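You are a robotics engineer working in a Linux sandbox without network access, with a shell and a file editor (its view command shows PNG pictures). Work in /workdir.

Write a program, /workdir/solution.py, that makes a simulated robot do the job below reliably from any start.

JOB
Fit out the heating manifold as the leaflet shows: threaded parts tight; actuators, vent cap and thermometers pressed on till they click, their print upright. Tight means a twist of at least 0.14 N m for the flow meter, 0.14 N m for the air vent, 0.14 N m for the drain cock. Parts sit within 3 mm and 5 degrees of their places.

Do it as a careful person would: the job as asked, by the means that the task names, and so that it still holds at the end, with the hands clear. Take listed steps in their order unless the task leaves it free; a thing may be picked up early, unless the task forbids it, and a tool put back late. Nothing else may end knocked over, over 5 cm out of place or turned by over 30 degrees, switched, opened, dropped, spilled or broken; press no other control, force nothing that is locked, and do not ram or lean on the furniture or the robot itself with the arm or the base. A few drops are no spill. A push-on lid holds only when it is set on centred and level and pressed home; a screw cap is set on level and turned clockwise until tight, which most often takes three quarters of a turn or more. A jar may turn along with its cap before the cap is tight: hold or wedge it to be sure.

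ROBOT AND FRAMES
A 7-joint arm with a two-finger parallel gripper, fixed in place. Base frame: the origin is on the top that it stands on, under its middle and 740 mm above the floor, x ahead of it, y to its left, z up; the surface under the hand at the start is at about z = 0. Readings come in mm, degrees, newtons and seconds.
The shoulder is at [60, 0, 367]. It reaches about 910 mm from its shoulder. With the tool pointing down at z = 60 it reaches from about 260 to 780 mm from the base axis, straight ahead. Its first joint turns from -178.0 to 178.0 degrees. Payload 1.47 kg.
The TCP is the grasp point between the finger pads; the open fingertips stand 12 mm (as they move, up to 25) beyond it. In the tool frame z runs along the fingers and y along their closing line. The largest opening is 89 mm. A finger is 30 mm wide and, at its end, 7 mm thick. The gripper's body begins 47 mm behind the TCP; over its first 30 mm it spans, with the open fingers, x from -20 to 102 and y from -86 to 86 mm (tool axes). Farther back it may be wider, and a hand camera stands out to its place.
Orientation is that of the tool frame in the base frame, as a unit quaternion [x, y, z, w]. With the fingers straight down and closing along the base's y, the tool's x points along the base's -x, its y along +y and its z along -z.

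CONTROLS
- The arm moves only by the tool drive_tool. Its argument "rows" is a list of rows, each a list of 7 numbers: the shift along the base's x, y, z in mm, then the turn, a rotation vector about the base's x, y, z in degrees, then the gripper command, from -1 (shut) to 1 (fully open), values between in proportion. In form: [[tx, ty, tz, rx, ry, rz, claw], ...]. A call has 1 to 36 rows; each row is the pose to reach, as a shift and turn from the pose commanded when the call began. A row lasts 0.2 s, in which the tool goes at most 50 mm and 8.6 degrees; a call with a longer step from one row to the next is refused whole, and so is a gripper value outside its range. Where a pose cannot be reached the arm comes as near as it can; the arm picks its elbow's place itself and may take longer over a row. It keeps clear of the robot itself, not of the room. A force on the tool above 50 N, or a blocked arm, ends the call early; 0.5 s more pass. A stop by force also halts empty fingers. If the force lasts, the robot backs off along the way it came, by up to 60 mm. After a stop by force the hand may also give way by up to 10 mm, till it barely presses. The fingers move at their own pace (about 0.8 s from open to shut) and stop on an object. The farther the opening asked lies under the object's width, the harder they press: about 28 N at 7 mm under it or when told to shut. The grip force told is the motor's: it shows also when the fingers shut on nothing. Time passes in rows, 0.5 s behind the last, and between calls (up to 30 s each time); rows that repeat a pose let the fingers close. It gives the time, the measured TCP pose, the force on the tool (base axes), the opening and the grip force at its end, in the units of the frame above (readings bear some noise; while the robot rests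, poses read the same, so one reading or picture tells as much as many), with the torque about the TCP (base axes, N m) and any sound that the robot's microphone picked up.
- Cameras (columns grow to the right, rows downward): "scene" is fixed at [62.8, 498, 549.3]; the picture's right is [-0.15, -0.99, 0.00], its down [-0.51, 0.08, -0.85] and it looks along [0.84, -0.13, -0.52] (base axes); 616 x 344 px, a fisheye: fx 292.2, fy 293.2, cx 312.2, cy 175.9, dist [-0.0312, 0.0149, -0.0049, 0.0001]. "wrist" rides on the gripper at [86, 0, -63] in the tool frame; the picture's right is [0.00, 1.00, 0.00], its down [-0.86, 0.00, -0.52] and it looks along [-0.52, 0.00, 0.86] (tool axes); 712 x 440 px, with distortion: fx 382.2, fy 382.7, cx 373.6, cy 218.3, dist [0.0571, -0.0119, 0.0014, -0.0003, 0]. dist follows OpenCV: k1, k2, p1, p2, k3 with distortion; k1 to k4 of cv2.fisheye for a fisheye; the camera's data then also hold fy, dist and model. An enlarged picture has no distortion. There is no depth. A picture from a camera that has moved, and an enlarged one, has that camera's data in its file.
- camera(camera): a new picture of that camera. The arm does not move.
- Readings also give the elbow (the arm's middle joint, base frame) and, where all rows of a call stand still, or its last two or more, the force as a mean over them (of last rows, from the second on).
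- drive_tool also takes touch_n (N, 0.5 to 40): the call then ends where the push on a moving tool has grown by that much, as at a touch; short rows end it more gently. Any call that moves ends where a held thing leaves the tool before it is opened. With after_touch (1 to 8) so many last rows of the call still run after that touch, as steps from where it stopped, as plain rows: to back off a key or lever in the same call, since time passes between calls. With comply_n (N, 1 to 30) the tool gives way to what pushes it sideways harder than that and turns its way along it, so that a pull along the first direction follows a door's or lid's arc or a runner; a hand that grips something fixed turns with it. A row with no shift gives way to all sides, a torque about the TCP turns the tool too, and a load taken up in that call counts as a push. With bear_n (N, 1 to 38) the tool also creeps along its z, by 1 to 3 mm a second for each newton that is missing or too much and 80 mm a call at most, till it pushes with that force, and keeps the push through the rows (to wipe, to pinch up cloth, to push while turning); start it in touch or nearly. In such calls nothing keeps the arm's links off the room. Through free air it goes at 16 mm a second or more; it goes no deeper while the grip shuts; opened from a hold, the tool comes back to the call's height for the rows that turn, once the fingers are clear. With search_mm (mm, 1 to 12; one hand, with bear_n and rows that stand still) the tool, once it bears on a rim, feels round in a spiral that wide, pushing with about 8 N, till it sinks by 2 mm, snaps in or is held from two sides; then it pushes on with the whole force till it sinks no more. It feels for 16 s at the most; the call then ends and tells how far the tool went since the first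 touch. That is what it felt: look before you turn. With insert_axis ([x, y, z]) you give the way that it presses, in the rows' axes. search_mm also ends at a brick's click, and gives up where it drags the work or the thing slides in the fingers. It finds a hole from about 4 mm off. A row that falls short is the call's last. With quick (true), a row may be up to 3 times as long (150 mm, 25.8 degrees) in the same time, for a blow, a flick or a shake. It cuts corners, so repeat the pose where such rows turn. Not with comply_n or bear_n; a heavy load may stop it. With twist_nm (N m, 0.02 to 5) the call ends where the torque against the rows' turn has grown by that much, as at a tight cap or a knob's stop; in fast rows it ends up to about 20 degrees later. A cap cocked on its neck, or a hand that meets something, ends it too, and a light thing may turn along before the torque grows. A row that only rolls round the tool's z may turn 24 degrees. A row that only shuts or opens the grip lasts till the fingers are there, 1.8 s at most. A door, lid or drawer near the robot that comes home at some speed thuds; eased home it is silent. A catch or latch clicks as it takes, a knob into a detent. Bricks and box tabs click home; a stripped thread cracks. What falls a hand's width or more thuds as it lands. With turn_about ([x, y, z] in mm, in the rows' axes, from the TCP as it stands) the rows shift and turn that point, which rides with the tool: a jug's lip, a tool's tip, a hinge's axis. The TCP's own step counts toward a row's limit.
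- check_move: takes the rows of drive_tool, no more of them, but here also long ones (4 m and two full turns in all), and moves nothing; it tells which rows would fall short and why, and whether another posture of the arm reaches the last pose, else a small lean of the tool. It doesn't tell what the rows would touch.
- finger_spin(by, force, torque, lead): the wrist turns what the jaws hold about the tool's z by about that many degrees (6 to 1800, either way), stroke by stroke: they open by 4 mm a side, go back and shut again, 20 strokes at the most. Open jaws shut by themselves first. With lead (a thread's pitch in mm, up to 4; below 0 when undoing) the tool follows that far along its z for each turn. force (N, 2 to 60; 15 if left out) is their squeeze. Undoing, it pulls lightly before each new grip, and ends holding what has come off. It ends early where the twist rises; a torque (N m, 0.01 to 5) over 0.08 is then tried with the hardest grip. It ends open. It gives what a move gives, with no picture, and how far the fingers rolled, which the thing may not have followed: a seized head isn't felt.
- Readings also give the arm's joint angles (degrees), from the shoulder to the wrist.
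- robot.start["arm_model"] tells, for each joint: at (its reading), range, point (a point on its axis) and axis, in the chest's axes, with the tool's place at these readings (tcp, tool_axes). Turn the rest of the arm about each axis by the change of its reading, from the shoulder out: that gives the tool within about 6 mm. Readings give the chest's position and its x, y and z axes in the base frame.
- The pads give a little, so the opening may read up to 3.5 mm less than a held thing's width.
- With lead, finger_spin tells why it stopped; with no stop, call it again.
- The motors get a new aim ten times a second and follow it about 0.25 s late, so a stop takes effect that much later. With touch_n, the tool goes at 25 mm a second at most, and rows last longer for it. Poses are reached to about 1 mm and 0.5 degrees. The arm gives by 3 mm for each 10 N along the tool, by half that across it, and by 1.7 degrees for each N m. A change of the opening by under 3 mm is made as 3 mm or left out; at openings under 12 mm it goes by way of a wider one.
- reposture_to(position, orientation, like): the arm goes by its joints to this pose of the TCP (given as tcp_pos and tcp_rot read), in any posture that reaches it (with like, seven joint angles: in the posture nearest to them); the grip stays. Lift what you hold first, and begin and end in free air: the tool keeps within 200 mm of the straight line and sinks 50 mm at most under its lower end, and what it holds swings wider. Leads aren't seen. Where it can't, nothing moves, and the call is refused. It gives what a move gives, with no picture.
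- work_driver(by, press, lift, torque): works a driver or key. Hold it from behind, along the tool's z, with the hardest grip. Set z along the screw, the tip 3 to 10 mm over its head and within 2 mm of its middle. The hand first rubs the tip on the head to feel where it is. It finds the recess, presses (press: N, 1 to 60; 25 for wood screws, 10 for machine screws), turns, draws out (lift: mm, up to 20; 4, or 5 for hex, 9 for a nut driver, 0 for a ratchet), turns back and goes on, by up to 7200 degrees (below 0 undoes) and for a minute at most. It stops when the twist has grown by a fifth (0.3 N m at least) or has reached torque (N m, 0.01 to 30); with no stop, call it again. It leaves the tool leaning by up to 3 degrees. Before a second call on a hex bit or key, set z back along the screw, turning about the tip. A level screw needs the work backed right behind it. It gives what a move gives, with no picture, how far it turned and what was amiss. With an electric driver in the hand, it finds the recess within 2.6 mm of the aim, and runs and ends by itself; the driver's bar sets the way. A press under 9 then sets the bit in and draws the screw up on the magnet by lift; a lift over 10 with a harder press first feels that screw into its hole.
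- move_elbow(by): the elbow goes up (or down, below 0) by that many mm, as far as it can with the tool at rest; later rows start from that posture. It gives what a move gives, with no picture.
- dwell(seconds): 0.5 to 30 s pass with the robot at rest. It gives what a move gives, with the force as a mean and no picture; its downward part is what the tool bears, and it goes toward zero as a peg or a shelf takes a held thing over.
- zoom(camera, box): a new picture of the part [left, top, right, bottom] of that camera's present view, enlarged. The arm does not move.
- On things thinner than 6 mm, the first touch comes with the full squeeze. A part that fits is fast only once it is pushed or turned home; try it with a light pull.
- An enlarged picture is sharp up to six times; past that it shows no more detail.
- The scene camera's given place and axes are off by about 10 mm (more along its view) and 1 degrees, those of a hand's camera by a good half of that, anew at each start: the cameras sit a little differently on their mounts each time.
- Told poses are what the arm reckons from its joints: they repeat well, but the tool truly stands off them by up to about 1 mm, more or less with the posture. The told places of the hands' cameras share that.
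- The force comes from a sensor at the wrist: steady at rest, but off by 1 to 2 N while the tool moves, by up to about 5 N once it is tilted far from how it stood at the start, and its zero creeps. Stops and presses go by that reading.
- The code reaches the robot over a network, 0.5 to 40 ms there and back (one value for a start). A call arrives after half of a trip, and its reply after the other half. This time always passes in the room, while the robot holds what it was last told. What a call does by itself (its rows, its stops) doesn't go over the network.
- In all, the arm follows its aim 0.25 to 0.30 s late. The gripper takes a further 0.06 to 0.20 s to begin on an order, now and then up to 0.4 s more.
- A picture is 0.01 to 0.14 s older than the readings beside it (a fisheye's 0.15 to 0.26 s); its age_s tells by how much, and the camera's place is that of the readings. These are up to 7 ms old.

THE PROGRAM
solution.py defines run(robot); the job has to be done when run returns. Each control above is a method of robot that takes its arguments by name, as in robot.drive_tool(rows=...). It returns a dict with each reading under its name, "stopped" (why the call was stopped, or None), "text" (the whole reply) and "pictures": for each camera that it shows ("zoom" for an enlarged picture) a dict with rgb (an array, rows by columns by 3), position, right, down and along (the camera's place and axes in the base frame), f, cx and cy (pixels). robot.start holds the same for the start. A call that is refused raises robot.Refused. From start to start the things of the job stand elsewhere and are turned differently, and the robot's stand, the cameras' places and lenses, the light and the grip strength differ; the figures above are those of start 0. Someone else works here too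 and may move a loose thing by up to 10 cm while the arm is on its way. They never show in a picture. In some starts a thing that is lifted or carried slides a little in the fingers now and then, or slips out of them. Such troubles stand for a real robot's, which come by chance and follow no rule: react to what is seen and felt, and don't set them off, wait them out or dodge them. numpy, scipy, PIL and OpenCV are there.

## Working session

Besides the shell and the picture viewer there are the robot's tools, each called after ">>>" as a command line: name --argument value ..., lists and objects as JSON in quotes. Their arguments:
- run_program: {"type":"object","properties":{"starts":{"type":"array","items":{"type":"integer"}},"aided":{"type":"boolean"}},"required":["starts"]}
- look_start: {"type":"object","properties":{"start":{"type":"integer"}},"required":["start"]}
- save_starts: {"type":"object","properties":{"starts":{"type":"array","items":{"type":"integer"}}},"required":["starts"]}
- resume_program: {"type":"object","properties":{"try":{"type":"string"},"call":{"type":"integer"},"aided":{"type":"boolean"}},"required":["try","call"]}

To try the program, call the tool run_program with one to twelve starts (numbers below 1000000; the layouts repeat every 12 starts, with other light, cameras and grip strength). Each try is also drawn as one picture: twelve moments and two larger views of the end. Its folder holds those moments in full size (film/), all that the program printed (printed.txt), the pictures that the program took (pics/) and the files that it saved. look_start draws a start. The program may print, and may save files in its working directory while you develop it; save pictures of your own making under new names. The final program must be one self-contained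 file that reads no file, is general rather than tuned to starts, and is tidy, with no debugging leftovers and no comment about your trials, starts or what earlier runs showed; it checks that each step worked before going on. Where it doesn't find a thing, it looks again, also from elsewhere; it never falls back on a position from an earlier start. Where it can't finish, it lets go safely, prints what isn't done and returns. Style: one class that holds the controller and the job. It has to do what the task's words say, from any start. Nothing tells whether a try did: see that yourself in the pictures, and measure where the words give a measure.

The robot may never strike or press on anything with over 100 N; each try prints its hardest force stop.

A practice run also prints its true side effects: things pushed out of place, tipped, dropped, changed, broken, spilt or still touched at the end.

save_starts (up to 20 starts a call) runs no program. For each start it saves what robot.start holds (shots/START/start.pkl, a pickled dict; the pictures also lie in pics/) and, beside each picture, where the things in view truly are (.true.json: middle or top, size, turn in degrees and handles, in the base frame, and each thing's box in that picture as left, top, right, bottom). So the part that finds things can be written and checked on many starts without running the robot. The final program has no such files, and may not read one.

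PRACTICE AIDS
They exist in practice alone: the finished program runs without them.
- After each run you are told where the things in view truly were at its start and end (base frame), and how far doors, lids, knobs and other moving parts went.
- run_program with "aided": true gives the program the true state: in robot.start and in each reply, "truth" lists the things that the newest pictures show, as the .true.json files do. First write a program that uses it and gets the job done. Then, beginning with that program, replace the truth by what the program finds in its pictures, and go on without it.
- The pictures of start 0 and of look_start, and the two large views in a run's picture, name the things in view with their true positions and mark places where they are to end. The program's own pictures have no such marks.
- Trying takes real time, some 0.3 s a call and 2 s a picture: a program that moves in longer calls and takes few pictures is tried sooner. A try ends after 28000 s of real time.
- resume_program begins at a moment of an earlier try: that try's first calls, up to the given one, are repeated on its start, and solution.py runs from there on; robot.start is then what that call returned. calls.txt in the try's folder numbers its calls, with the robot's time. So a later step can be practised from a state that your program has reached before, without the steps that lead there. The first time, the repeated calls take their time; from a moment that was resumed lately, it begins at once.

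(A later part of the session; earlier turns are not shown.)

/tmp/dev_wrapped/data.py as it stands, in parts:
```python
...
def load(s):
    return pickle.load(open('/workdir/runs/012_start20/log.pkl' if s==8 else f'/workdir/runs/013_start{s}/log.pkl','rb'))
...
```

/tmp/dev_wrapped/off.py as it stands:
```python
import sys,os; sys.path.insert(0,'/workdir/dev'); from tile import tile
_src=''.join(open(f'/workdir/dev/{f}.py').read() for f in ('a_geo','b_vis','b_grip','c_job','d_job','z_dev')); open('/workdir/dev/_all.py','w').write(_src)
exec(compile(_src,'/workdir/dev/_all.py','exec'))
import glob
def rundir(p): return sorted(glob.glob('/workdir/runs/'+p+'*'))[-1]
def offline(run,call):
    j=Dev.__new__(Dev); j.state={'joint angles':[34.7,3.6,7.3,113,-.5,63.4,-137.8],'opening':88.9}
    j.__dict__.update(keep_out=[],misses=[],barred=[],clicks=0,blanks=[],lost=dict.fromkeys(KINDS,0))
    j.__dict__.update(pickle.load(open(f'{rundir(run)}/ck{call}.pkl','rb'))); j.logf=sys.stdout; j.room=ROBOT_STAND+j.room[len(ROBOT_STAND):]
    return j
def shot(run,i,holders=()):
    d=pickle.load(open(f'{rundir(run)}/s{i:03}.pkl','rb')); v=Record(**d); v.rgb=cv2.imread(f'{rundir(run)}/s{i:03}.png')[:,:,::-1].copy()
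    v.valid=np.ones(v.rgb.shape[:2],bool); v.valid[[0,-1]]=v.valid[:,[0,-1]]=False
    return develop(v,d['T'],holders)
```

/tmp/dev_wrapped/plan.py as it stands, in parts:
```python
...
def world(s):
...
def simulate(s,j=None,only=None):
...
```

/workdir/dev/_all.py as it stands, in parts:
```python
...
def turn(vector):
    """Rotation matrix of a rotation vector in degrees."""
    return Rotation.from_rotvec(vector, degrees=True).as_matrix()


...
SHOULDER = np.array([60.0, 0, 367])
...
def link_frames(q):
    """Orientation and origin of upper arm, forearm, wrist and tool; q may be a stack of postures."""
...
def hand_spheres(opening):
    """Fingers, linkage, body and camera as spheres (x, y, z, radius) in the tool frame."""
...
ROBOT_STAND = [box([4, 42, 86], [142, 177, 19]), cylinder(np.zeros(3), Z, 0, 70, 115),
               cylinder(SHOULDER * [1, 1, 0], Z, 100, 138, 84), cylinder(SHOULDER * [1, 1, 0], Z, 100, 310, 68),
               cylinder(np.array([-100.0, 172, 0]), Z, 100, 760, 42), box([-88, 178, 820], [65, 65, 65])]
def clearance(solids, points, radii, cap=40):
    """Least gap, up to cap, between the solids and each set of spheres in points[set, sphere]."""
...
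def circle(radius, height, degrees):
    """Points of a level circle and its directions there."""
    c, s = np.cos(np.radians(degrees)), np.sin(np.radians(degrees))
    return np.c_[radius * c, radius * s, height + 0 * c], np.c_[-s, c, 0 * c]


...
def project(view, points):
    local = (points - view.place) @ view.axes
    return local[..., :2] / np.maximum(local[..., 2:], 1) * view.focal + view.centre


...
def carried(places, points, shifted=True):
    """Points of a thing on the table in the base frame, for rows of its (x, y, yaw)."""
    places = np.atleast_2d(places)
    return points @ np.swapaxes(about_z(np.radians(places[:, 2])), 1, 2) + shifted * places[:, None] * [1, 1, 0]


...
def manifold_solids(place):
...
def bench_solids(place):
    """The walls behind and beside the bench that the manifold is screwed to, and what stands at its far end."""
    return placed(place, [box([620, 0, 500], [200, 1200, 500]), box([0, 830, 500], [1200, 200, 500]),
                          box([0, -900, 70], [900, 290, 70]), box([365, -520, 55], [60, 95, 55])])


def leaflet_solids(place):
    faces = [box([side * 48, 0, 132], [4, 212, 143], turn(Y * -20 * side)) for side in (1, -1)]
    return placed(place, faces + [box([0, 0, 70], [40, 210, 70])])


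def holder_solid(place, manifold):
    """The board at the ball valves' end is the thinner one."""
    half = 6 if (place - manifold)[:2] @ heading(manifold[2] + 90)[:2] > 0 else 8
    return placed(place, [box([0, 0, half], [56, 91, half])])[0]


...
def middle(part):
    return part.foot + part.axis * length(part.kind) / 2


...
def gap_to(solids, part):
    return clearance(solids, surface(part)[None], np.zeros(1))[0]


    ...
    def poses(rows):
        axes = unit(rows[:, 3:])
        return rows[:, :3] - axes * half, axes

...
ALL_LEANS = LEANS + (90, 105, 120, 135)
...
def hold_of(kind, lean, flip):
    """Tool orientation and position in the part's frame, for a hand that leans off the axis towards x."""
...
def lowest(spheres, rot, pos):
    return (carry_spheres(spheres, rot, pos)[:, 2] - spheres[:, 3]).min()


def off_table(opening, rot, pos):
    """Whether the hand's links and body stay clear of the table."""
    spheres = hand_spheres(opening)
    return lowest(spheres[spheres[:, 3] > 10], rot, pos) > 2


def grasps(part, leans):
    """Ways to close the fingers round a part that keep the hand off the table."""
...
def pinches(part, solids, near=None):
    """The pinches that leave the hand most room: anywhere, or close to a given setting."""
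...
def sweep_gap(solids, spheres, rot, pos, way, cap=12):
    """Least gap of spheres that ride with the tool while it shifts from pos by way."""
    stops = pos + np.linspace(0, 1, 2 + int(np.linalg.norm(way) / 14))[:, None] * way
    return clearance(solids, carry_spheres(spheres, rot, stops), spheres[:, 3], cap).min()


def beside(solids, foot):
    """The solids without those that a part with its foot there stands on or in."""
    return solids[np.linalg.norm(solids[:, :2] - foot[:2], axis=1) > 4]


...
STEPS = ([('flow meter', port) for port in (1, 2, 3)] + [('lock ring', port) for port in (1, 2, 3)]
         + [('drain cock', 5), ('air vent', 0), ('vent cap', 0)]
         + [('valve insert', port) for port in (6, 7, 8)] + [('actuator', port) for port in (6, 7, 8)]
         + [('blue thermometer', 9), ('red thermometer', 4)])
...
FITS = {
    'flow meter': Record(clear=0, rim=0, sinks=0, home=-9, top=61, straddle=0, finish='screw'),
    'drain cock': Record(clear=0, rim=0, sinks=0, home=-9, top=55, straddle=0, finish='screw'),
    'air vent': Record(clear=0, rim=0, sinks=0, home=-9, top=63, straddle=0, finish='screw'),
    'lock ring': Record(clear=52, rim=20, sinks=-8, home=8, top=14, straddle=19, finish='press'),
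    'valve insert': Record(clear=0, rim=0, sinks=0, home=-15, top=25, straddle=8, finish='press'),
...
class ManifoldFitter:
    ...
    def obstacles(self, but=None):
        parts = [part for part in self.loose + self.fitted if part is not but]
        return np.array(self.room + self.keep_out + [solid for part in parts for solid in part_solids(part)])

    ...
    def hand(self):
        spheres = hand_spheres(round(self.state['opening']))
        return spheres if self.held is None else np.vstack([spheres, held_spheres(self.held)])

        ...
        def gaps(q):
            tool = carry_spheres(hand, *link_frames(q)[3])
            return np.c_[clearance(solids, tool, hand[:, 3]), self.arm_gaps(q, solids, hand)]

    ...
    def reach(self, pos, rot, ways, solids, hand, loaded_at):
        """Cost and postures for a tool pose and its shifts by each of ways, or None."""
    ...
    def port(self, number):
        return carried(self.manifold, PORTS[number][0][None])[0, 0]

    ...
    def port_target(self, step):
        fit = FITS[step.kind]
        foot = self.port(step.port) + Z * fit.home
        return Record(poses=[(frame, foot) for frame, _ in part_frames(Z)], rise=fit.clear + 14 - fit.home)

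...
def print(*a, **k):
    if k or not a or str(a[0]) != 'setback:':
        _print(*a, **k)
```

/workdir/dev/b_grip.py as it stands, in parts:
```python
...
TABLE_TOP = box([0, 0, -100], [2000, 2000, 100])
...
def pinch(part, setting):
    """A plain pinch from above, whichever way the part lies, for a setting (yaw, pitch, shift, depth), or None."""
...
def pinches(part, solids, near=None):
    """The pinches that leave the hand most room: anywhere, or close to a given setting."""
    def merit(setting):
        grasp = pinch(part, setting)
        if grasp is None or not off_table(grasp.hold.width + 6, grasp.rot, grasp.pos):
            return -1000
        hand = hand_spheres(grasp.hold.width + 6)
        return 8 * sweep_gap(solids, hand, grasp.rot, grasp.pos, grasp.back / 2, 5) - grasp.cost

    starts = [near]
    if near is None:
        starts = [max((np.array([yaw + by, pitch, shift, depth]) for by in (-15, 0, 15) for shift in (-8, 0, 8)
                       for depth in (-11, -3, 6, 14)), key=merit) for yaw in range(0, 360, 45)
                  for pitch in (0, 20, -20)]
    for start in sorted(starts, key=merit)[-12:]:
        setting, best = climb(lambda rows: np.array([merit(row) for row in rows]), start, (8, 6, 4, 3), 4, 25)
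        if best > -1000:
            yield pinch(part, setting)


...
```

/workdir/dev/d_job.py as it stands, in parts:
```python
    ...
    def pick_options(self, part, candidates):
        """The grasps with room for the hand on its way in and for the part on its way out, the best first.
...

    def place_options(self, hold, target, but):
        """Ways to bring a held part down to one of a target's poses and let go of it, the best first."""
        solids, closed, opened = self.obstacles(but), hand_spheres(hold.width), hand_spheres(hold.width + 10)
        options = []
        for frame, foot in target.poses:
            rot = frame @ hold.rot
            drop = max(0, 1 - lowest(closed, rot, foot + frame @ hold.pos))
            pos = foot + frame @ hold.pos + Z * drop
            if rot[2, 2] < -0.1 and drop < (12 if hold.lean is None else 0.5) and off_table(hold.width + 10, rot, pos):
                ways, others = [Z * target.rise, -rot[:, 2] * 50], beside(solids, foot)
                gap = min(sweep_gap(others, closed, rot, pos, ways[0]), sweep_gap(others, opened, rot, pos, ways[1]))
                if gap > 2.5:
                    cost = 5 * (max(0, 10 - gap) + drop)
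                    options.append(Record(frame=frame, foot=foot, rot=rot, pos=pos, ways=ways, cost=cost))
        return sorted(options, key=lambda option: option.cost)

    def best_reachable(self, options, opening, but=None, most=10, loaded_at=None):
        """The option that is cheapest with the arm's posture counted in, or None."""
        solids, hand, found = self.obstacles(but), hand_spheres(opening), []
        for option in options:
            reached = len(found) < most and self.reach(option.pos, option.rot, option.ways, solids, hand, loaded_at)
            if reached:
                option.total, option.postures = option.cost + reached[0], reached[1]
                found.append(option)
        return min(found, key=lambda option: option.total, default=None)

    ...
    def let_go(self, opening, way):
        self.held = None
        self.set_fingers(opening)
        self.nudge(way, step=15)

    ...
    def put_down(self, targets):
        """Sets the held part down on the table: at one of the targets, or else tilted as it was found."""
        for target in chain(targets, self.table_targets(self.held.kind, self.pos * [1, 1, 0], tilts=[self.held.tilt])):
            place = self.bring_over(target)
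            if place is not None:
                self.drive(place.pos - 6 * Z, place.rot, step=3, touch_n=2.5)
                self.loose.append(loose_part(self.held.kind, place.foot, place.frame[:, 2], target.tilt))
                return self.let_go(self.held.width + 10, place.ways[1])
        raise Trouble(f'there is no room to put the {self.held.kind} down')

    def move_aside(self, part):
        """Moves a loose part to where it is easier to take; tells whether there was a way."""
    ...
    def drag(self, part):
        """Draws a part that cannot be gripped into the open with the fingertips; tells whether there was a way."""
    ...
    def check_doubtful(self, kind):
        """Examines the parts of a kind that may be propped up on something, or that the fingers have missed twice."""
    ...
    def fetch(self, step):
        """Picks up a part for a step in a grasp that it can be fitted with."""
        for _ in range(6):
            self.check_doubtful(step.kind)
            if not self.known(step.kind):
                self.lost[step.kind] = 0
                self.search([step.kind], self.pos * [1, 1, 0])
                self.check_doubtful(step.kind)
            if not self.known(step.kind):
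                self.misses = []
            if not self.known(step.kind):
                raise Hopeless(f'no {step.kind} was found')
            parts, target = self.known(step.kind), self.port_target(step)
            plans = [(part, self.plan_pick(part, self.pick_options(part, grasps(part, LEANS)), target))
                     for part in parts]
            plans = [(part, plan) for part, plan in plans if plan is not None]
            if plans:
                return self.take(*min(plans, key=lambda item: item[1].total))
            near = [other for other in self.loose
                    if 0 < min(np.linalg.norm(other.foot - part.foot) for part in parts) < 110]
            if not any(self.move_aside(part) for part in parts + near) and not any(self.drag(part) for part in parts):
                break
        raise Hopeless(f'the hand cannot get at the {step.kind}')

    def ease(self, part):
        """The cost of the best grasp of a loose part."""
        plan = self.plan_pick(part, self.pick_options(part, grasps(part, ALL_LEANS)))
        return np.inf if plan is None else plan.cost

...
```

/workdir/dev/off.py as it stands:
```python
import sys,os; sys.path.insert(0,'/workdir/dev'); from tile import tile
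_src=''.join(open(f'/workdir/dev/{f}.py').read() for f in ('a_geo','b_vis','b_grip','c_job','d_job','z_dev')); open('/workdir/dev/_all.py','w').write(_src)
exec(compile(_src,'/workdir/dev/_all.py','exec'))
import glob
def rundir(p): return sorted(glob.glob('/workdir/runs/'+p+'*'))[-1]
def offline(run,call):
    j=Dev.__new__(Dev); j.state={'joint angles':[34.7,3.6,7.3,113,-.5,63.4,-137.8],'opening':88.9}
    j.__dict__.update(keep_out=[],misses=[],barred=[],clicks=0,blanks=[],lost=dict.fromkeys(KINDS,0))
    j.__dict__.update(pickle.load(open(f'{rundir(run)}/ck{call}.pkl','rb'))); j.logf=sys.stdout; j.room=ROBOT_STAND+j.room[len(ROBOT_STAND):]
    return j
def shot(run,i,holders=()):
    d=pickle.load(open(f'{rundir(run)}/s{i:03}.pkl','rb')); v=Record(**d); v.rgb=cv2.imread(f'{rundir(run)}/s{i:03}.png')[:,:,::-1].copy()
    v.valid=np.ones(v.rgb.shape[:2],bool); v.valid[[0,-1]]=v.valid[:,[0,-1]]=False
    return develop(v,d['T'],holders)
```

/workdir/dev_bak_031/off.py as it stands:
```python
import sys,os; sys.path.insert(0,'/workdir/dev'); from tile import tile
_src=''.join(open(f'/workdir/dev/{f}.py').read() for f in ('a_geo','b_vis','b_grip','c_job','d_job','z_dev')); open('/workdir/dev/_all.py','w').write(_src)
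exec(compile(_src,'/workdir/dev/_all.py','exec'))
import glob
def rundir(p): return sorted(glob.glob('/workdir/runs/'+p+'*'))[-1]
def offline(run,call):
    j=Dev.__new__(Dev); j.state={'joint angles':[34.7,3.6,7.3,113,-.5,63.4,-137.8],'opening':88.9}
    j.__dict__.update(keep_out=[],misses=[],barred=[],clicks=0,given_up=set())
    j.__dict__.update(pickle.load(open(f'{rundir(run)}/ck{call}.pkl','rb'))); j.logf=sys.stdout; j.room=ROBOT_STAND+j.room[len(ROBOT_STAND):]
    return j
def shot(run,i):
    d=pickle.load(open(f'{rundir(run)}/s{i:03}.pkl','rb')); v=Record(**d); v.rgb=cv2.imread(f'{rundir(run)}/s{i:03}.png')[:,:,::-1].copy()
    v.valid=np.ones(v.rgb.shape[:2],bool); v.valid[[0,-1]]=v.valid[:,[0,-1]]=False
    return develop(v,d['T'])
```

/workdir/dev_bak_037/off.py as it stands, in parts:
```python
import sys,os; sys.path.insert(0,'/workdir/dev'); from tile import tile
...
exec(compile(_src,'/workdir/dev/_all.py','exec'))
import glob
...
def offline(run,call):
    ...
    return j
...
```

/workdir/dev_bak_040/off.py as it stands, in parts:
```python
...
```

View /workdir/runs/041_start104/film.png

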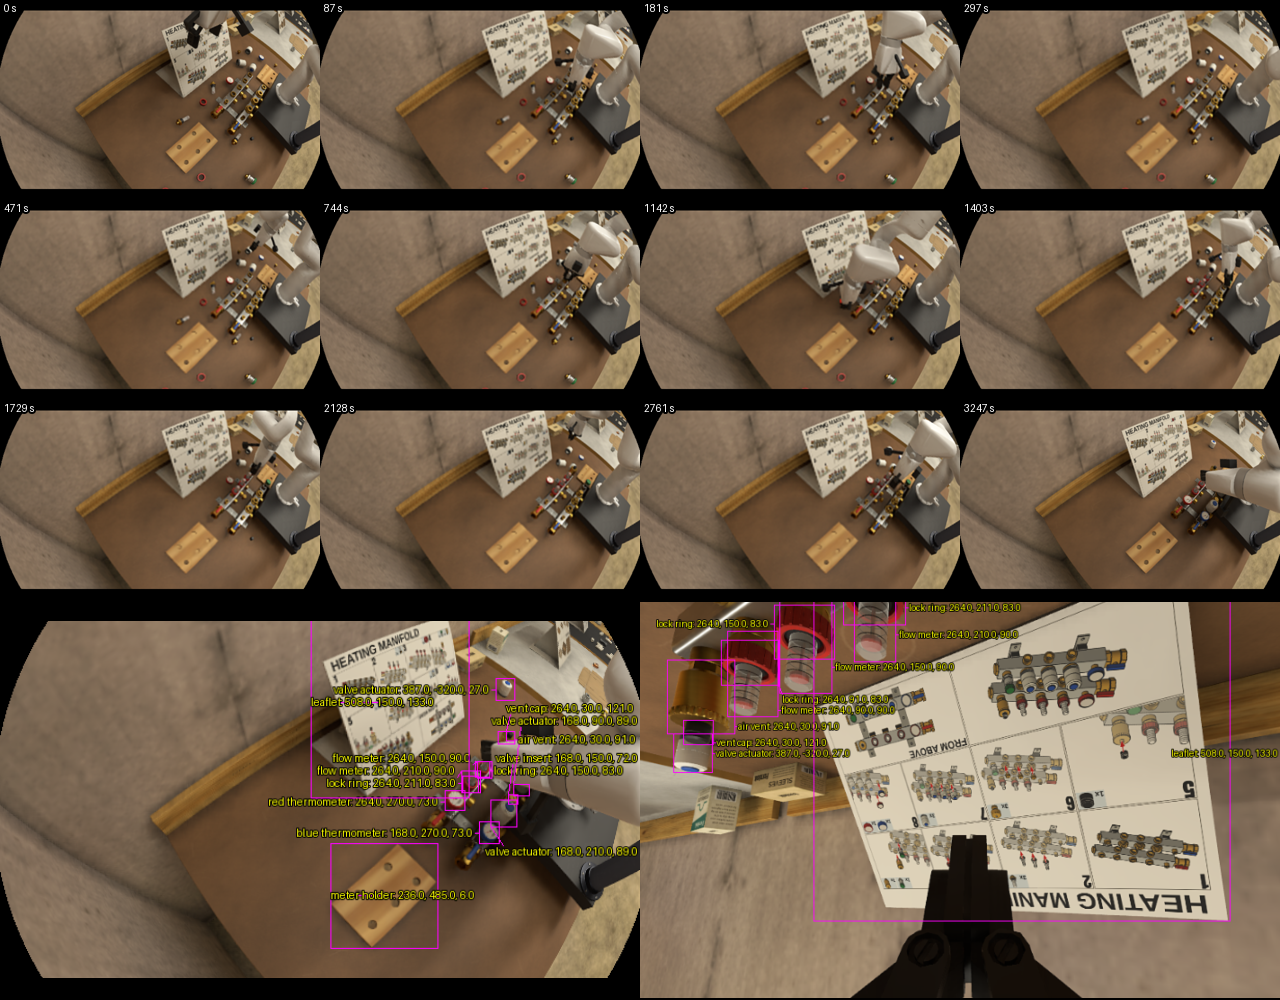

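```bash
cd /workdir; cat dev/plan.py; cat > dev/t.py <<'EOF'
import pickle,numpy as np
c=pickle.load(open('/workdir/dev/cal.pkl','rb'))
for s in sorted(c): print(s,np.round(c[s][1],1))
EOF
python3 dev/t.py; grep -n "def bench_solids" -A48 dev/b_vis.py; nproc
```

```text
# offline plan of the whole job on the 12 layouts
exec(open('/workdir/dev/off.py').read())
_v=open('/workdir/dev/vt.py').read().split('\n'); exec(_v[0]); exec('\n'.join(_v[2:]))
def world(s):
    f=f'/workdir/dev/world{s}.pkl'
    j=offline('015',29)
    if not os.path.exists(f):
        L,V,pl,lf,H,TR=scene(s)
        j.manifold=pl; j.loose=[]; j.fitted=[]
        j.room=ROBOT_STAND + bench_solids(pl) + manifold_solids(pl) + leaflet_solids(lf)+[holder_solid(h) for h in H]
        for v in V: j.note_parts(v)
        def err(p): return min([np.linalg.norm(middle(p)[:2]-t['centre'][:2]) for t in TR if t['name']==p.kind]+[999])
        print(s,'found',len(j.loose),'false',[(p.kind,middle(p).round()) for p in j.loose if err(p)>8],'missing',j.missing(),'err',np.mean([err(p) for p in j.loose if err(p)<8]))
        pickle.dump((pl,lf,H,[p for p in j.loose if err(p)<8 or len(j.known(p.kind))<=j.to_fit(p.kind)]),open(f,'wb'))
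    pl,lf,H,j.loose=pickle.load(open(f,'rb')); j.manifold=pl; j.fitted=[]
    j.holders=[holder_solid(h,pl) for h in H]; j.room=ROBOT_STAND + bench_solids(pl) + manifold_solids(pl) + leaflet_solids(lf)+j.holders
    for p in j.loose: p.stray=False; p.examined=True
    return j
STAT=[]
def simulate(s,j=None,only=None):
    j=j or world(s); out=[]; j.state["tcp_pos"]=[400,0,300]
    def sync():
        R,P=link_frames(j.joints)[3]; j.state['tcp_pos']=P; j.state['tcp_rot']=Rotation.from_matrix(R).as_quat()
    def nudge(w,**k):
        q=follow(j.joints,j.pos+w,j.rot); out.append('back'+('' if q is not None else '!'))
        if q is not None: j.state['joint angles']=q
    j.nudge=nudge
    def go(q):
        sync(); j.stand_clear()
        t=time.time(); w=j.held and next(filter(None,(j.low_route(q,m,b) for b in (400,110,None) for m in (15,11))),None)
        if j.held:
            ww=[j.joints]+(w or j.route(q,22) or j.route(q,9) or [q]); Q=np.vstack([np.linspace(a,b,12) for a,b in zip(ww,ww[1:])]); R,P=link_frames(Q)[3]; hs=held_spheres(j.held)
            H=(carry_spheres(hs,R,P)[...,2]-hs[:,3]).min(1); C=carry_spheres(hs,R,P).mean(1); ds=np.linalg.norm(np.diff(C,axis=0),axis=1)
            loc=(C-j.manifold*[1,1,0])@turn(Z*j.manifold[2]); over=(abs(loc[:,0])<85)&(abs(loc[:,1]-20)<195)
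            STAT.append((bool(w),(H[1:]*ds).sum()/ds.sum(),H.max(),ds.sum(),(over[1:]*ds).sum(),len(ww)-1,time.time()-t)); out.append('L' if w else 'HIGH')
        w=w or j.route(q,22) or j.route(q,18) or j.route(q,14) or out.append('r9') or j.route(q,9) or j.route(q,9) or j.route(q,9)
        if w is None: out.append('NOROUTE'); print('',j.joints,q,j.held and j.held.kind,j.gaps(np.array([j.joints,q]),np.vstack([j.obstacles(),TABLE_TOP]),j.hand()),link_frames(j.joints)[3][1],link_frames(q)[3][1])
        j.state['joint angles']=q
    j.travel=lambda q: go(q) or True; j.can_drive=lambda p: True; j.check=j.log=lambda *a:0
    def drag(part):
        if only is not None:
            j.look_at=j.snap=lambda *a:1; j.locate=lambda p,v:p; j.drive=lambda *a,**k:0; W=[]; j.nudge=lambda w,**k: W.append(w)
            if not Dev.drag(j,part): return False
            out.append(f'DRAG({np.linalg.norm(W[1]):.0f})'); part.foot=part.foot+W[1]; j.loose.append(part); return True
        out.append(f'DRAG({part.kind})'); j.forget(part); part.foot=j.port(7)*[1,1,0]-heading(j.manifold[2])*90+heading(j.manifold[2]+90)*100+Z*part.foot[2]; j.loose.append(part); return True
    j.drag=drag
    j.set_fingers=lambda o: j.state.update(opening=o)
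    j.ready_fingers=lambda o: (sync(),j.stand_clear(o),j.set_fingers(o))
    def take(part,plan):
        j.ready_fingers(plan.opening); go(plan.postures[1]); j.forget(part); j.held=plan.hold; j.held.tilt=part.tilt; j.state.update({'opening':plan.hold.width,'joint angles':plan.postures[2]})
        out.append(f'{plan.hold.lean}/{plan.hold.flip}:{plan.cost:.0f},{plan.total:.0f}')
    def put_down(ts):
        for t in chain(ts,j.table_targets(j.held.kind,link_frames(j.joints)[3][1]*[1,1,0],tilts=[j.held.tilt])):
            p=j.plan_place(j.held,t,j.joints)
            if p: break
        go(p.postures[1]); j.loose.append(loose_part(j.held.kind,p.foot,p.frame[:,2],t.tilt)); j.check_doubtful=lambda k:0; out.append(f'ASIDE({j.held.kind},{t.tilt})'); j.held=None; j.state['joint angles']=p.postures[2]
    j.take=take; j.put_down=put_down; j.search=lambda *a:False
    steps=j.steps=[Record(kind=k,port=p,part=None) for k,p in STEPS]; t0=time.time()
    if only is None: j.make_room()
    for k,st in enumerate(steps):
        if only is not None and k!=only:
            if k<only: j.fitted.append(Record(kind=st.kind,foot=j.port(st.port)+Z*FITS[st.kind].home,axis=Z))
            continue
        out.append('| '+st.kind.split()[-1][:4]); fit=FITS[st.kind]
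        st.part=Record(kind=st.kind,foot=j.port(st.port)+Z*fit.home,axis=Z)
        try:
            j.fetch(st); p=j.plan_place(j.held,j.port_target(st),j.joints); go(p.postures[1]); j.held=None; j.state['joint angles']=p.postures[2]
        except Trouble as e: out.append('!!'+str(e))
        j.fitted.append(st.part)
        if only is not None: break
        try:
            if fit.finish in('screw','dial'):
                z=j.stand_over(st.part.foot,[hold_of(st.kind,*x) for x in UPRIGHT_FIRST],GRIPS[st.kind].width+(15 if fit.finish=='screw' else 10),SWEEPS); out.append(f's{z.sweep}'+(f'L{z.hold.lean}' if z.hold.lean else ''))
            z=j.stand_over(st.part.foot,[touch_of(fit.top,fit.straddle,*x) for x in (SLANTED_FIRST if fit.finish=='dial' else UPRIGHT_FIRST)],fit.straddle); out.extend([f'tL{z.hold.lean}']*bool(z.hold.lean))
        except Trouble as e: out.append('!!'+str(e))
    print(s,f'{time.time()-t0:.0f}s',' '.join(out),flush=True)
if __name__=='__main__':
    for s in sys.argv[1:]: simulate(int(s))
    S=np.array(STAT,float)
    for ok in (1,0):
        if (S[:,0]==ok).any(): print(ok,(S[:,0]==ok).sum(),'meanH maxH len over legs cpu',S[S[:,0]==ok,1:].mean(0),S[S[:,0]==ok,1:].max(0))
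0 [400.1  23.7 -44.9]
1 [ 258.6 -117.5  -44.9]
2 [2.655e+02 2.002e+02 1.000e-01]
3 [2.658e+02 1.004e+02 1.000e-01]
4 [2.663e+02 2.008e+02 1.000e-01]
5 [400.3  24.8 -44.9]
6 [2.656e+02 1.498e+02 1.000e-01]
7 [265.9 100.   -0. ]
8 [216.2 150.2   0. ]
9 [2.651e+02 1.996e+02 1.000e-01]
10 [2.655e+02 1.008e+02 1.000e-01]
11 [2.66e+02 2.00e+02 1.00e-01]
420:def bench_solids(place):
421-    """The walls behind and beside the bench that the manifold is screwed to, and what stands at its far end."""
422-    return placed(place, [box([620, 0, 500], [200, 1200, 500]), box([0, 830, 500], [1200, 200, 500]),
423-                          box([0, -900, 70], [900, 290, 70]), box([365, -520, 55], [60, 95, 55])])
424-
425-
426-def leaflet_solids(place):
427-    faces = [box([side * 48, 0, 132], [4, 212, 143], turn(Y * -20 * side)) for side in (1, -1)]
428-    return placed(place, faces + [box([0, 0, 70], [40, 210, 70])])
429-
430-
431-def holder_solid(place, manifold):
432-    """The board at the ball valves' end is the thinner one."""
433-    half = 6 if (place - manifold)[:2] @ heading(manifold[2] + 90)[:2] > 0 else 8
434-    return placed(place, [box([0, 0, half], [56, 91, half])])[0]
435-
436-
437-def part_solids(part):
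438-    """Cylinders round a part, the corners of its hexagon included."""
439-    outline, nut = KINDS[part.kind].outline, KINDS[part.kind].nut
440-    steps = [(h0, h1, max(r0, r1)) for (h0, r0, _), (h1, r1, _) in zip(outline, outline[1:]) if h1 > h0]
441-    bands = []
442-    for low, high, radius in steps:
443-        radius *= 1.15 if (low, high) == nut else 1
444-        if bands and abs(bands[-1][2] - radius) < 1.1:
445-            bands[-1] = (bands[-1][0], high, max(radius, bands[-1][2]))
446-        else:
447-            bands.append((low, high, radius))
448-    return [cylinder(part.foot, part.axis, *band) for band in bands]
449-
450-
451-def middle(part):
452-    return part.foot + part.axis * length(part.kind) / 2
453-
454-
455-@lru_cache(maxsize=None)
456-def skin(kind):
457-    """Points all over a part, in its frame."""
458-    outline = np.array(KINDS[kind].outline, float)[:, :2]
459-    rings = np.vstack([np.linspace(a, b, 2 + int(np.linalg.norm(b - a) / 2.5)) for a, b in zip(outline, outline[1:])])
460-    return np.vstack([circle(radius, height, np.linspace(0, 360, 4 + int(3 * radius)))[0] for height, radius in rings])
461-
462-
463-def surface(part):
464-    return part.foot + skin(part.kind) @ frame_along(part.axis).T
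465-
466-
467-def gap_to(solids, part):
468-    return clearance(solids, surface(part)[None], np.zeros(1))[0]
2
```

```bash
cd /workdir; python3 - <<'EOF'
import re
p='dev/d_job.py'; s=open(p).read()
old=s[s.index("    def place_options(self, hold, target, but):"):s.index("    def best_reachable(")]
new='''    def place_options(self, hold, target, but):
        """Ways to bring a held part down to one of a target's poses and let go of it, the best first.

        A plan for a part that is not yet in the hand keeps a little more room.
        """
        solids, closed, options = self.obstacles(but), hand_spheres(hold.width), []
        for frame, foot in target.poses:
            rot = frame @ hold.rot
            drop = max(0, 1 - lowest(closed, rot, foot + frame @ hold.pos))
            pos = foot + frame @ hold.pos + Z * drop
            if rot[2, 2] < -0.1 and drop < (12 if hold.lean is None else 0.5) and off_table(hold.width + 10, rot, pos):
                ways, others = [Z * target.rise, -rot[:, 2] * 50], beside(solids, foot)
                for opening in (hold.width + 10, hold.width + 6):
                    gap = min(sweep_gap(others, closed, rot, pos, ways[0]),
                              sweep_gap(others, hand_spheres(opening), rot, pos, ways[1]))
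                    if gap > 4 or gap < -0.5:
                        break
                if gap > (1.5 if but is None else 2.3):
                    cost = 5 * (hold.width + 10 - opening + max(0, 10 - gap) + drop)
                    options.append(Record(frame=frame, foot=foot, rot=rot, pos=pos, ways=ways, opening=opening,
                                          cost=cost))
        return sorted(options, key=lambda option: option.cost)

'''
s=s.replace(old,new)
s=s.replace("return self.let_go(self.held.width + 10, place.ways[1])","return self.let_go(place.opening, place.ways[1])")
s=s.replace("        self.let_go(self.held.width + 10, place.ways[1])","        self.let_go(place.opening, place.ways[1])")
open(p,'w').write(s)
EOF
grep -n "width + 10" dev/d_job.py
./lg 042_start104 23 38 | cut -c1-200
cat > dev/t.py <<'EOF'
exec(open('/workdir/dev/off.py').read())
j=offline('042_start104',23)
part=[p for p in j.loose if p.kind=='valve insert' and abs(middle(p)[0]-217)<10][0]
print(middle(part), j.manifold, 'ease',j.ease(part))
for nm,c in (('grasps',grasps(part,ALL_LEANS)),('pinch',pinches(part,j.obstacles(but=part)))):
    o=j.pick_options(part,c); print(nm,len(o))
    for g in o[:12]:
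        print('  ',g.hold.lean,getattr(g,'setting',None),'w',g.hold.width,'open',g.opening,'cost',round(g.cost),'gap',round(sweep_gap(j.obstacles(part),hand_spheres(g.opening),g.rot,g.pos,g.back),1),'snag',g.snag,'reach',bool(j.reach(g.pos,g.rot,g.ways,j.obstacles(part),hand_spheres(g.opening),None)))
EOF
OMP_NUM_THREADS=1 python3 dev/t.py
```

```text
68:            if rot[2, 2] < -0.1 and drop < (12 if hold.lean is None else 0.5) and off_table(hold.width + 10, rot, pos):
70:                for opening in (hold.width + 10, hold.width + 6):
76:                    cost = 5 * (hold.width + 10 - opening + max(0, 10 - gap) + drop)
92:        return self.best_reachable(self.place_options(hold, target, but), hold.width + 10, but, 24, loaded_at)
542:        foot, opening = step.part.foot, GRIPS[step.kind].width + 10
CHECK 23 make_room
LOOSE [(flow meter [124 330 11] 96) (lock ring [128 543 7] 0) (lock ring [178 672 7] 0) (air vent [64 581 17] 88) (valve insert [170 -316 14] 0) (drain cock [-34 412 13] 87) (blue thermometer [281 -25
TAKE valve insert [217.9 132.9 14.5] [ 0. 0. 10.] lean None None cost 50
24 t=58 drive {n: 1 [0 0 0 0 0 0 -0.4]} p [265.3 150.5 190.5] F [-0.1 0 -0.3] w 28.4
25 t=59 repos [ 36 -7 15 169 -13 27 152] p [220.2 164.8 105.5] F [0.4 0 0] w 28.4
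 TRUE {centre: [219 133 15] yaw: 157 tilt: 0 foot_top_z: [0 29]}
 SEEN (array([218.4 133. 14.5]) np.float64(0.59))
27 t=62 repos [ 28 -26 19 169 9 46 74] p [221.9 148.7 166.4] F [0.2 -0.3 -0.2] w 28.4
28 t=64 repos [ 11 -11 30 172 21 29 6] p [225.5 135. 106.1] F [0.3 -0.5 0] w 28.4
TROUBLE the valve insert needs another grasp
RECOVER
29 t=66 dwell {seconds: 1} p [225.4 135. 105.9] F [0.5 -0.8 0] w 28.4
CHECK 29 make_room
LOOSE [(flow meter [124 330 11] 96) (lock ring [128 543 7] 0) (lock ring [178 672 7] 0) (air vent [64 581 17] 88) (valve insert [170 -316 14] 0) (drain cock [-34 412 13] 87) (blue thermometer [281 -25
TAKE valve insert [218.4 133. 14.5] [ 0. 0. 10.] lean None None cost 52
30 t=77 drive {n: 1 [0 0 0 0 0 0 -0.4]} p [225.4 135. 105.9] F [0.4 -0.5 -0.3] w 28.4
31 t=78 repos [ 14 -29 27 170 22 48 5] p [226. 135.2 166.5] F [0.4 -0.5 -0.4] w 28.4
32 t=82 repos [ 24 -26 32 168 8 44 136] p [220.3 165.1 165.4] F [0 -0.6 -0.6] w 28.4
33 t=83 repos [ 14 -8 39 169 -4 27 146] p [221.1 165. 105.8] F [0.2 -0.6 -0.5] w 28.4
 TRUE {centre: [219 133 15] yaw: 157 tilt: 0 foot_top_z: [0 29]}
 SEEN (array([218.4 133.1 14.5]) np.float64(0.59))
35 t=86 repos [ 29 -29 18 170 8 45 75] p [226.1 146.6 169.2] F [-0.2 -0.4 -0.2] w 28.4
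36 t=87 repos [ 37 -14 2 175 7 26 15] p [222.7 133.9 110.6] F [0.1 -0.1 -0.1] w 28.4
TROUBLE the valve insert needs another grasp
RECOVER
37 t=89 dwell {seconds: 1} p [222.7 134. 110.6] F [0.2 -0.2 -0.5] w 28.4
CHECK 37 make_room
LOOSE [(flow meter [124 330 11] 96) (lock ring [128 543 7] 0) (lock ring [178 672 7] 0) (air vent [64 581 17] 88) (valve insert [170 -316 14] 0) (drain cock [-34 412 13] 87) (blue thermometer [281 -25
TAKE valve insert [218.4 133.1 14.5] [ 0. 0. 10.] lean None None cost 51
38 t=100 drive {n: 1 [0 0 0 0 0 0 -0.4]} p [222.7 134. 110.6] F [0.1 -0.1 -0.5] w 28.4
[217.9 132.9  14.5] [215.3 149.7   0.2] ease inf
grasps 0
pinch 6
   None [ 0.1  0.6 -8.7 -2.6] w 22 open 34 cost 31 gap 5.2 snag 0 reach False
   None [  1.1  -6.  -11.1   0.1] w 22 open 34 cost 39 gap 4.1 snag 0 reach True
   None [19.6  0.2 -3.2 -3.9] w 22 open 28 cost 42 gap 5.0 snag 0 reach True
   None [ 15.3 -10.   -8.5   3.4] w 22 open 28 cost 50 gap 2.5 snag 0 reach True
   None [193.6  12.5  10.9  -4.4] w 22 open 28 cost 53 gap 2.8 snag 0 reach True
   None [197.9  13.1   8.7   2.8] w 22 open 28 cost 56 gap 1.5 snag 0 reach True
```

```bash
cd /workdir; python3 - <<'EOF'
p='dev/b_grip.py'; s=open(p).read()
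s=s.replace('''    starts = [near]
    if near is None:
        starts = [max(''','''    starts = [near]
    if near is not None and pinch(part, near):
        yield pinch(part, near)
    if near is None:
        starts = [max(''')
open(p,'w').write(s)
p='dev/d_job.py'; s=open(p).read()
s=s.replace('''        for _ in range(6):
            self.check_doubtful(step.kind)
''','''        for tries in range(6):
            self.check_doubtful(step.kind)
''')
s=s.replace('''            if not any(self.move_aside(part) for part in parts + near) and not any(self.drag(part) for part in parts):
                break
''','''            moved = any(self.move_aside(part) for part in parts + near) or any(self.drag(part) for part in parts)
            if not moved and not self.barred:
                break
            if not moved or tries == 2:
                self.barred = []
''')
open(p,'w').write(s)
p='dev/plan.py'; s=open(p).read()
s=s.replace("out.append(f's{z.sweep}'+(f'L{z.hold.lean}' if z.hold.lean else ''))","out.append(f's{z.sweep}')").replace("; out.extend([f'tL{z.hold.lean}']*bool(z.hold.lean))","")
s=s.replace("if w is None: out.append('NOROUTE'); print('',j.joints,q,j.held and j.held.kind,j.gaps(np.array([j.joints,q]),np.vstack([j.obstacles(),TABLE_TOP]),j.hand()),link_frames(j.joints)[3][1],link_frames(q)[3][1])",
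"if w is None or 'r9' in out[-1:]:\n            if w is None: out.append('NOROUTE')\n            pickle.dump(({k:v for k,v in j.__dict__.items() if not callable(v) and k!='logf'},q,w is None),open(f'/workdir/dev/hard/{time.time():.2f}.pkl','wb'))")
s=s.replace("if __name__=='__main__':","""def moved(s,place):
    j=world(s); pl,lf,H,_=pickle.load(open(f'/workdir/dev/world{s}.pkl','rb')); place=np.array(place,float)
    R=turn(Z*(place[2]-pl[2])); P=lambda v: R@((v-pl)*[1,1,0])+place*[1,1,0]+Z*v[2]
    pose=lambda p: P(p*[1,1,0])+Z*(p[2]+place[2]-pl[2])
    j.manifold=place; j.holders=[holder_solid(pose(h),place) for h in H]
    j.room=ROBOT_STAND + bench_solids(place) + manifold_solids(place) + leaflet_solids(pose(lf))+j.holders
    rng=np.random.default_rng(1)
    for p in j.loose: p.foot=P(p.foot); p.axis=R@p.axis
    for p in j.loose:
        first=True
        while not (250<np.linalg.norm((p.foot-SHOULDER)[:2])<680 or np.linalg.norm((p.foot-place)[:2])<200 and first) or clearance(ROBOT_STAND,(p.foot*[1,1,0]+80*Z)[None,None],np.zeros(1),99)[0]<35 or (not first and gap_to(j.obstacles(p),p)<25):
            first=False; p.foot=carried(place,np.array([[rng.uniform(-250,200),rng.uniform(-500,500),p.foot[2]]]))[0,0]
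    return j
if __name__=='__main__' and ':' in sys.argv[1]:
    for a in sys.argv[1:]:
        s,pl=a.split(':'); simulate(a,moved(int(s),eval(pl)))
elif __name__=='__main__':""")
open(p,'w').write(s)
EOF
mkdir -p dev/hard; ls dev/world*; (OMP_NUM_THREADS=1 timeout 570 python3 dev/plan.py 8:216,150,0 2:216,200,0 > /tmp/p1.txt 2>&1 &  OMP_NUM_THREADS=1 timeout 570 python3 dev/plan.py 3:216,100,0 6:216,50,0 > /tmp/p2.txt 2>&1; wait); cat /tmp/p1.txt /tmp/p2.txt | grep -v "^DRAG"
```

```text
dev/world0.pkl
dev/world1.pkl
dev/world10.pkl
dev/world11.pkl
dev/world2.pkl
dev/world3.pkl
dev/world4.pkl
dev/world5.pkl
dev/world6.pkl
dev/world7.pkl
dev/world8.pkl
dev/world9.pkl
8:216,150,0 59s | mete 65/0:21,171 L s120 back | mete 75/0:48,281 L s120 back | mete 105/0:72,207 L ASIDE(flow meter,96) 65/0:21,269 L s120 back | ring 0/0:0,135 L | ring 0/0:0,132 L | ring 0/0:0,166 L | cock 45/0:11,287 HIGH s30 | vent 75/1:11,286 HIGH s120 | cap 15/0:22,175 L | inse 15/1:5,249 HIGH | inse 15/1:5,235 L | inse 0/0:56,269 L | actu 45/1:87,327 L | actu 45/1:59,355 L | actu 105/0:25,121 L ASIDE(actuator,90) 45/0:23,298 L | ther 0/0:0,158 L s90 | ther 15/0:32,87 L s120
2:216,200,0 46s | mete 75/0:20,221 L s120 back | mete 55/0:27,240 L s120 back | mete 90/1:17,237 L ASIDE(flow meter,96) 65/0:21,277 L s120 back | ring 0/0:0,137 L | ring 0/0:0,126 L | ring 0/0:0,143 L | cock 55/1:11,267 L s30 | vent 75/0:11,222 L s120 | cap 0/0:8,300 L | inse 15/1:5,196 HIGH | inse 0/0:5,205 L | inse 30/0:4,141 HIGH | actu 15/0:2,160 L | actu 45/0:71,278 L | actu 75/0:39,235 L | ther 0/0:0,157 L s90 | ther 0/0:0,153 L s120
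3:216,100,0 104s None/None:11,196 L ASIDE(flow meter,96) | mete 55/0:21,188 HIGH s120 back | mete 75/1:20,282 L s120 back | mete 105/1:20,195 L ASIDE(flow meter,96) 75/0:20,272 L s120 back | ring 0/0:0,218 L | ring 0/0:0,190 L | ring 0/0:0,182 L | cock 65/1:10,254 L s15 | vent back 90/0:41,201 L ASIDE(air vent,88) 65/0:10,234 HIGH s120 | cap 0/0:8,324 L | inse 0/0:5,122 L ASIDE(valve insert,0) 15/0:5,80 L ASIDE(valve insert,0) 15/0:5,130 L ASIDE(valve insert,0) 0/0:5,86 L ASIDE(valve insert,0) 15/1:5,72 L ASIDE(valve insert,0) 0/0:5,93 L ASIDE(valve insert,0) !!the hand cannot get at the valve insert | inse back 30/1:4,232 L | inse 15/1:5,218 L | actu r9 NOROUTE 55/0:87,308 L | actu 55/1:64,304 L | actu 45/1:59,309 HIGH | ther 0/0:0,248 L s15 | ther 0/0:0,155 L s120
6:216,50,0 138s | mete 65/1:21,218 L s120 back | mete 75/0:20,237 L s120 back | mete 90/1:17,199 L ASIDE(flow meter,96) 65/0:21,210 L s120 back | ring 0/0:0,226 L | ring 0/0:0,249 L | ring 0/0:0,205 L | cock 120/0:21,130 L ASIDE(drain cock,87) 65/0:27,326 HIGH s30 | vent 75/1:22,299 L s120 | cap 0/0:8,313 L | inse 15/0:5,160 L ASIDE(valve insert,0) 15/0:5,154 L ASIDE(valve insert,0) 0/0:5,118 L ASIDE(valve insert,0) 0/0:5,88 L ASIDE(valve insert,0) 0/0:5,61 L ASIDE(valve insert,0) 0/0:5,75 L ASIDE(valve insert,0) !!the hand cannot get at the valve insert !!there is no room for the hand | inse 0/0:5,84 L ASIDE(valve insert,0) 0/0:5,61 L ASIDE(valve insert,0) 0/0:5,75 L ASIDE(valve insert,0) 0/0:5,84 L ASIDE(valve insert,0) 0/0:5,61 L ASIDE(valve insert,0) 0/0:5,75 L ASIDE(valve insert,0) !!the hand cannot get at the valve insert | inse back 30/1:4,236 L | actu 55/0:56,325 L | actu back 30/0:46,435 L | actu 90/1:14,144 L ASIDE(actuator,90) 45/1:59,288 L | ther 0/0:0,359 HIGH r9 NOROUTE !!there is no room for the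 hand | ther 0/0:0,172 L s120
```

```bash
cd /workdir; cat > dev/t.py <<'EOF'
import sys; sys.argv=['x','x']; __name__='t'
exec(open('/workdir/dev/plan.py').read())
for s,pl,k in ((3,(216,100,0),9),(6,(216,50,0),9),(6,(216,50,0),10)):
  j=moved(s,pl); j.loose=[]; j.barred=[]
  j.fitted=[Record(kind=kd,foot=j.port(p)+Z*FITS[kd].home,axis=Z) for kd,p in STEPS[:k]]
  step=Record(kind=STEPS[k][0],port=STEPS[k][1]); tgt=j.port_target(step); print('==',pl,step,j.port(step.port))
  solids=j.obstacles(); res=[]
  for lean in (0,8,15,22,30,38,45,55):
   for flip in (0,1):
    hold=hold_of(step.kind,lean,flip)
    closed,opened=hand_spheres(hold.width),hand_spheres(hold.width+6)
    foot=tgt.poses[0][1]; others=beside(solids,foot)
    for yaw in range(0,360,5):
        frame=turn(Z*yaw); rot=frame@hold.rot; pos=foot+frame@hold.pos
        ways=[Z*tgt.rise,-rot[:,2]*50]
        g=min(sweep_gap(others,closed,rot,pos,ways[0]),sweep_gap(others,opened,rot,pos,ways[1]))
        if g>-3: res.append((g,lean,flip,yaw,rot,pos,ways,closed,opened))
  res.sort(key=lambda r:-r[0]); n=0
  for g,lean,flip,yaw,rot,pos,ways,closed,opened in res:
    r=j.reach(pos,rot,ways,solids,opened,None)
    if not r: continue
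    per=[min(sweep_gap(s[None],closed,rot,pos,ways[0]),sweep_gap(s[None],opened,rot,pos,ways[1])) for s in others]
    s=others[np.argmin(per)]
    sp=[min(sweep_gap(s[None],opened[k:k+1],rot,pos,ways[1]),sweep_gap(s[None],closed[k:k+1],rot,pos,ways[0])) for k in range(len(opened))]
    print(round(g,1),lean,flip,yaw,'solid',s[:3],s[12:],'sphere',opened[np.argmin(sp)],'reach',r and round(r[0]))
    n+=1
    if n>6: break
EOF
OMP_NUM_THREADS=1 python3 dev/t.py
```

```text
== (216, 100, 0) namespace(kind='valve insert', port=6) [168.  40.  72.]
0.6 38 1 15 solid [ 4. 42. 86.] [142. 177.  19.   0.] sphere [14.6  20.6  24.47  0.5 ] reach 108
0.6 38 1 345 solid [ 4. 42. 86.] [142. 177.  19.   0.] sphere [ 14.6  -20.6   24.47   0.5 ] reach 107
0.4 22 0 15 solid [ 4. 42. 86.] [142. 177.  19.   0.] sphere [-14.6  -20.6   24.47   0.5 ] reach 121
0.4 30 0 15 solid [ 4. 42. 86.] [142. 177.  19.   0.] sphere [-14.6  -20.6   24.47   0.5 ] reach 58
-0.4 30 0 350 solid [264.  40. 104.] [ 7.5  7.5 16.   1. ] sphere [ 90.   0. -78.  28.] reach 63
-0.4 30 0 10 solid [264.  40. 104.] [ 7.5  7.5 16.   1. ] sphere [ 90.   0. -78.  28.] reach 57
-0.6 38 1 20 solid [ 4. 42. 86.] [142. 177.  19.   0.] sphere [14.6  20.6  24.47  0.5 ] reach 109
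== (216, 50, 0) namespace(kind='valve insert', port=6) [168. -10.  72.]
0.6 38 1 15 solid [ 4. 42. 86.] [142. 177.  19.   0.] sphere [14.6  20.6  24.47  0.5 ] reach 122
0.4 22 0 15 solid [ 4. 42. 86.] [142. 177.  19.   0.] sphere [-14.6  -20.6   24.47   0.5 ] reach 143
0.4 30 0 15 solid [ 4. 42. 86.] [142. 177.  19.   0.] sphere [-14.6  -20.6   24.47   0.5 ] reach 63
0.3 38 1 345 solid [ 60.   0. 205.] [ 68.  68. 105.   1.] sphere [ 90.   0. -78.  28.] reach 112
-0.4 30 0 350 solid [264. -10. 104.] [ 7.5  7.5 16.   1. ] sphere [ 90.   0. -78.  28.] reach 61
-0.4 30 0 10 solid [264. -10. 104.] [ 7.5  7.5 16.   1. ] sphere [ 90.   0. -78.  28.] reach 60
-0.6 38 1 20 solid [ 4. 42. 86.] [142. 177.  19.   0.] sphere [14.6  20.6  24.47  0.5 ] reach 125
== (216, 50, 0) namespace(kind='valve insert', port=7) [168.  50.  72.]
2.1 15 0 10 solid [ 4. 42. 86.] [142. 177.  19.   0.] sphere [-14.6  -20.6   24.47   0.5 ] reach 166
0.6 38 1 15 solid [ 4. 42. 86.] [142. 177.  19.   0.] sphere [14.6  20.6  24.47  0.5 ] reach 105
0.6 38 1 345 solid [ 4. 42. 86.] [142. 177.  19.   0.] sphere [ 14.6  -20.6   24.47   0.5 ] reach 106
0.6 15 0 15 solid [ 4. 42. 86.] [142. 177.  19.   0.] sphere [-14.6  -27.6   17.47   0.5 ] reach 164
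0.4 22 0 15 solid [ 4. 42. 86.] [142. 177.  19.   0.] sphere [-14.6  -20.6   24.47   0.5 ] reach 88
0.4 22 0 345 solid [ 4. 42. 86.] [142. 177.  19.   0.] sphere [-14.6   20.6   24.47   0.5 ] reach 152
0.4 30 0 15 solid [ 4. 42. 86.] [142. 177.  19.   0.] sphere [-14.6  -20.6   24.47   0.5 ] reach 56
```

```bash
cd /workdir; cat > dev/t.py <<'EOF'
exec(open('/workdir/dev/off.py').read())
import glob
N=len(glob.glob(rundir('042_start104')+'/s*.pkl')); out=[]
for i in range(1,N+1):
    d=pickle.load(open(f"{rundir('042_start104')}/s{i:03}.pkl",'rb')); v=Record(**d)
    P=np.array([[142,y,104] for y in (60,150,215)],float)
    try: uv=project(v,P)
    except Exception as e: print(e); break
    dist=np.linalg.norm(P[1]-v.place)
    if ((uv>20)&(uv<[690,420])).all(1).sum()>=2 and dist<330 and v.f<500: out.append((i,round(dist),v.place.round()))
print(out)
ims=[]
for i,_,_ in out[:12]:
    d=pickle.load(open(f"{rundir('042_start104')}/s{i:03}.pkl",'rb')); v=Record(**d); im=cv2.imread(f"{rundir('042_start104')}/s{i:03}.png"); im=np.clip(255*(im/255)**0.6,0,255).astype(np.uint8)
    for x,z,c in ((142,104,(0,255,0)),(146,105,(0,0,255)),(142,70,(255,128,0))):
        for u in project(v,np.array([[x,y,z] for y in range(-130,220,10)],float)):
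            if np.isfinite(u).all() and abs(u).max()<2000: cv2.circle(im,tuple(np.round(u).astype(int)),1,c,-1)
    ims.append(im)
cv2.imwrite('/workdir/v/a.png',np.vstack([np.hstack(ims[k:k+2]) for k in (0,2,4)][:len(ims)//2]))
EOF
OMP_NUM_THREADS=1 python3 dev/t.py
```

```text
Traceback (most recent call last):
  File "/workdir/dev/t.py", line 10, in <module>
    if ((uv>20)&(uv<[690,420])).all(1).sum()>=2 and dist<330 and v.f<500: out.append((i,round(dist),v.place.round()))
                                                                 ^^^
AttributeError: 'types.SimpleNamespace' object has no attribute 'f'
```

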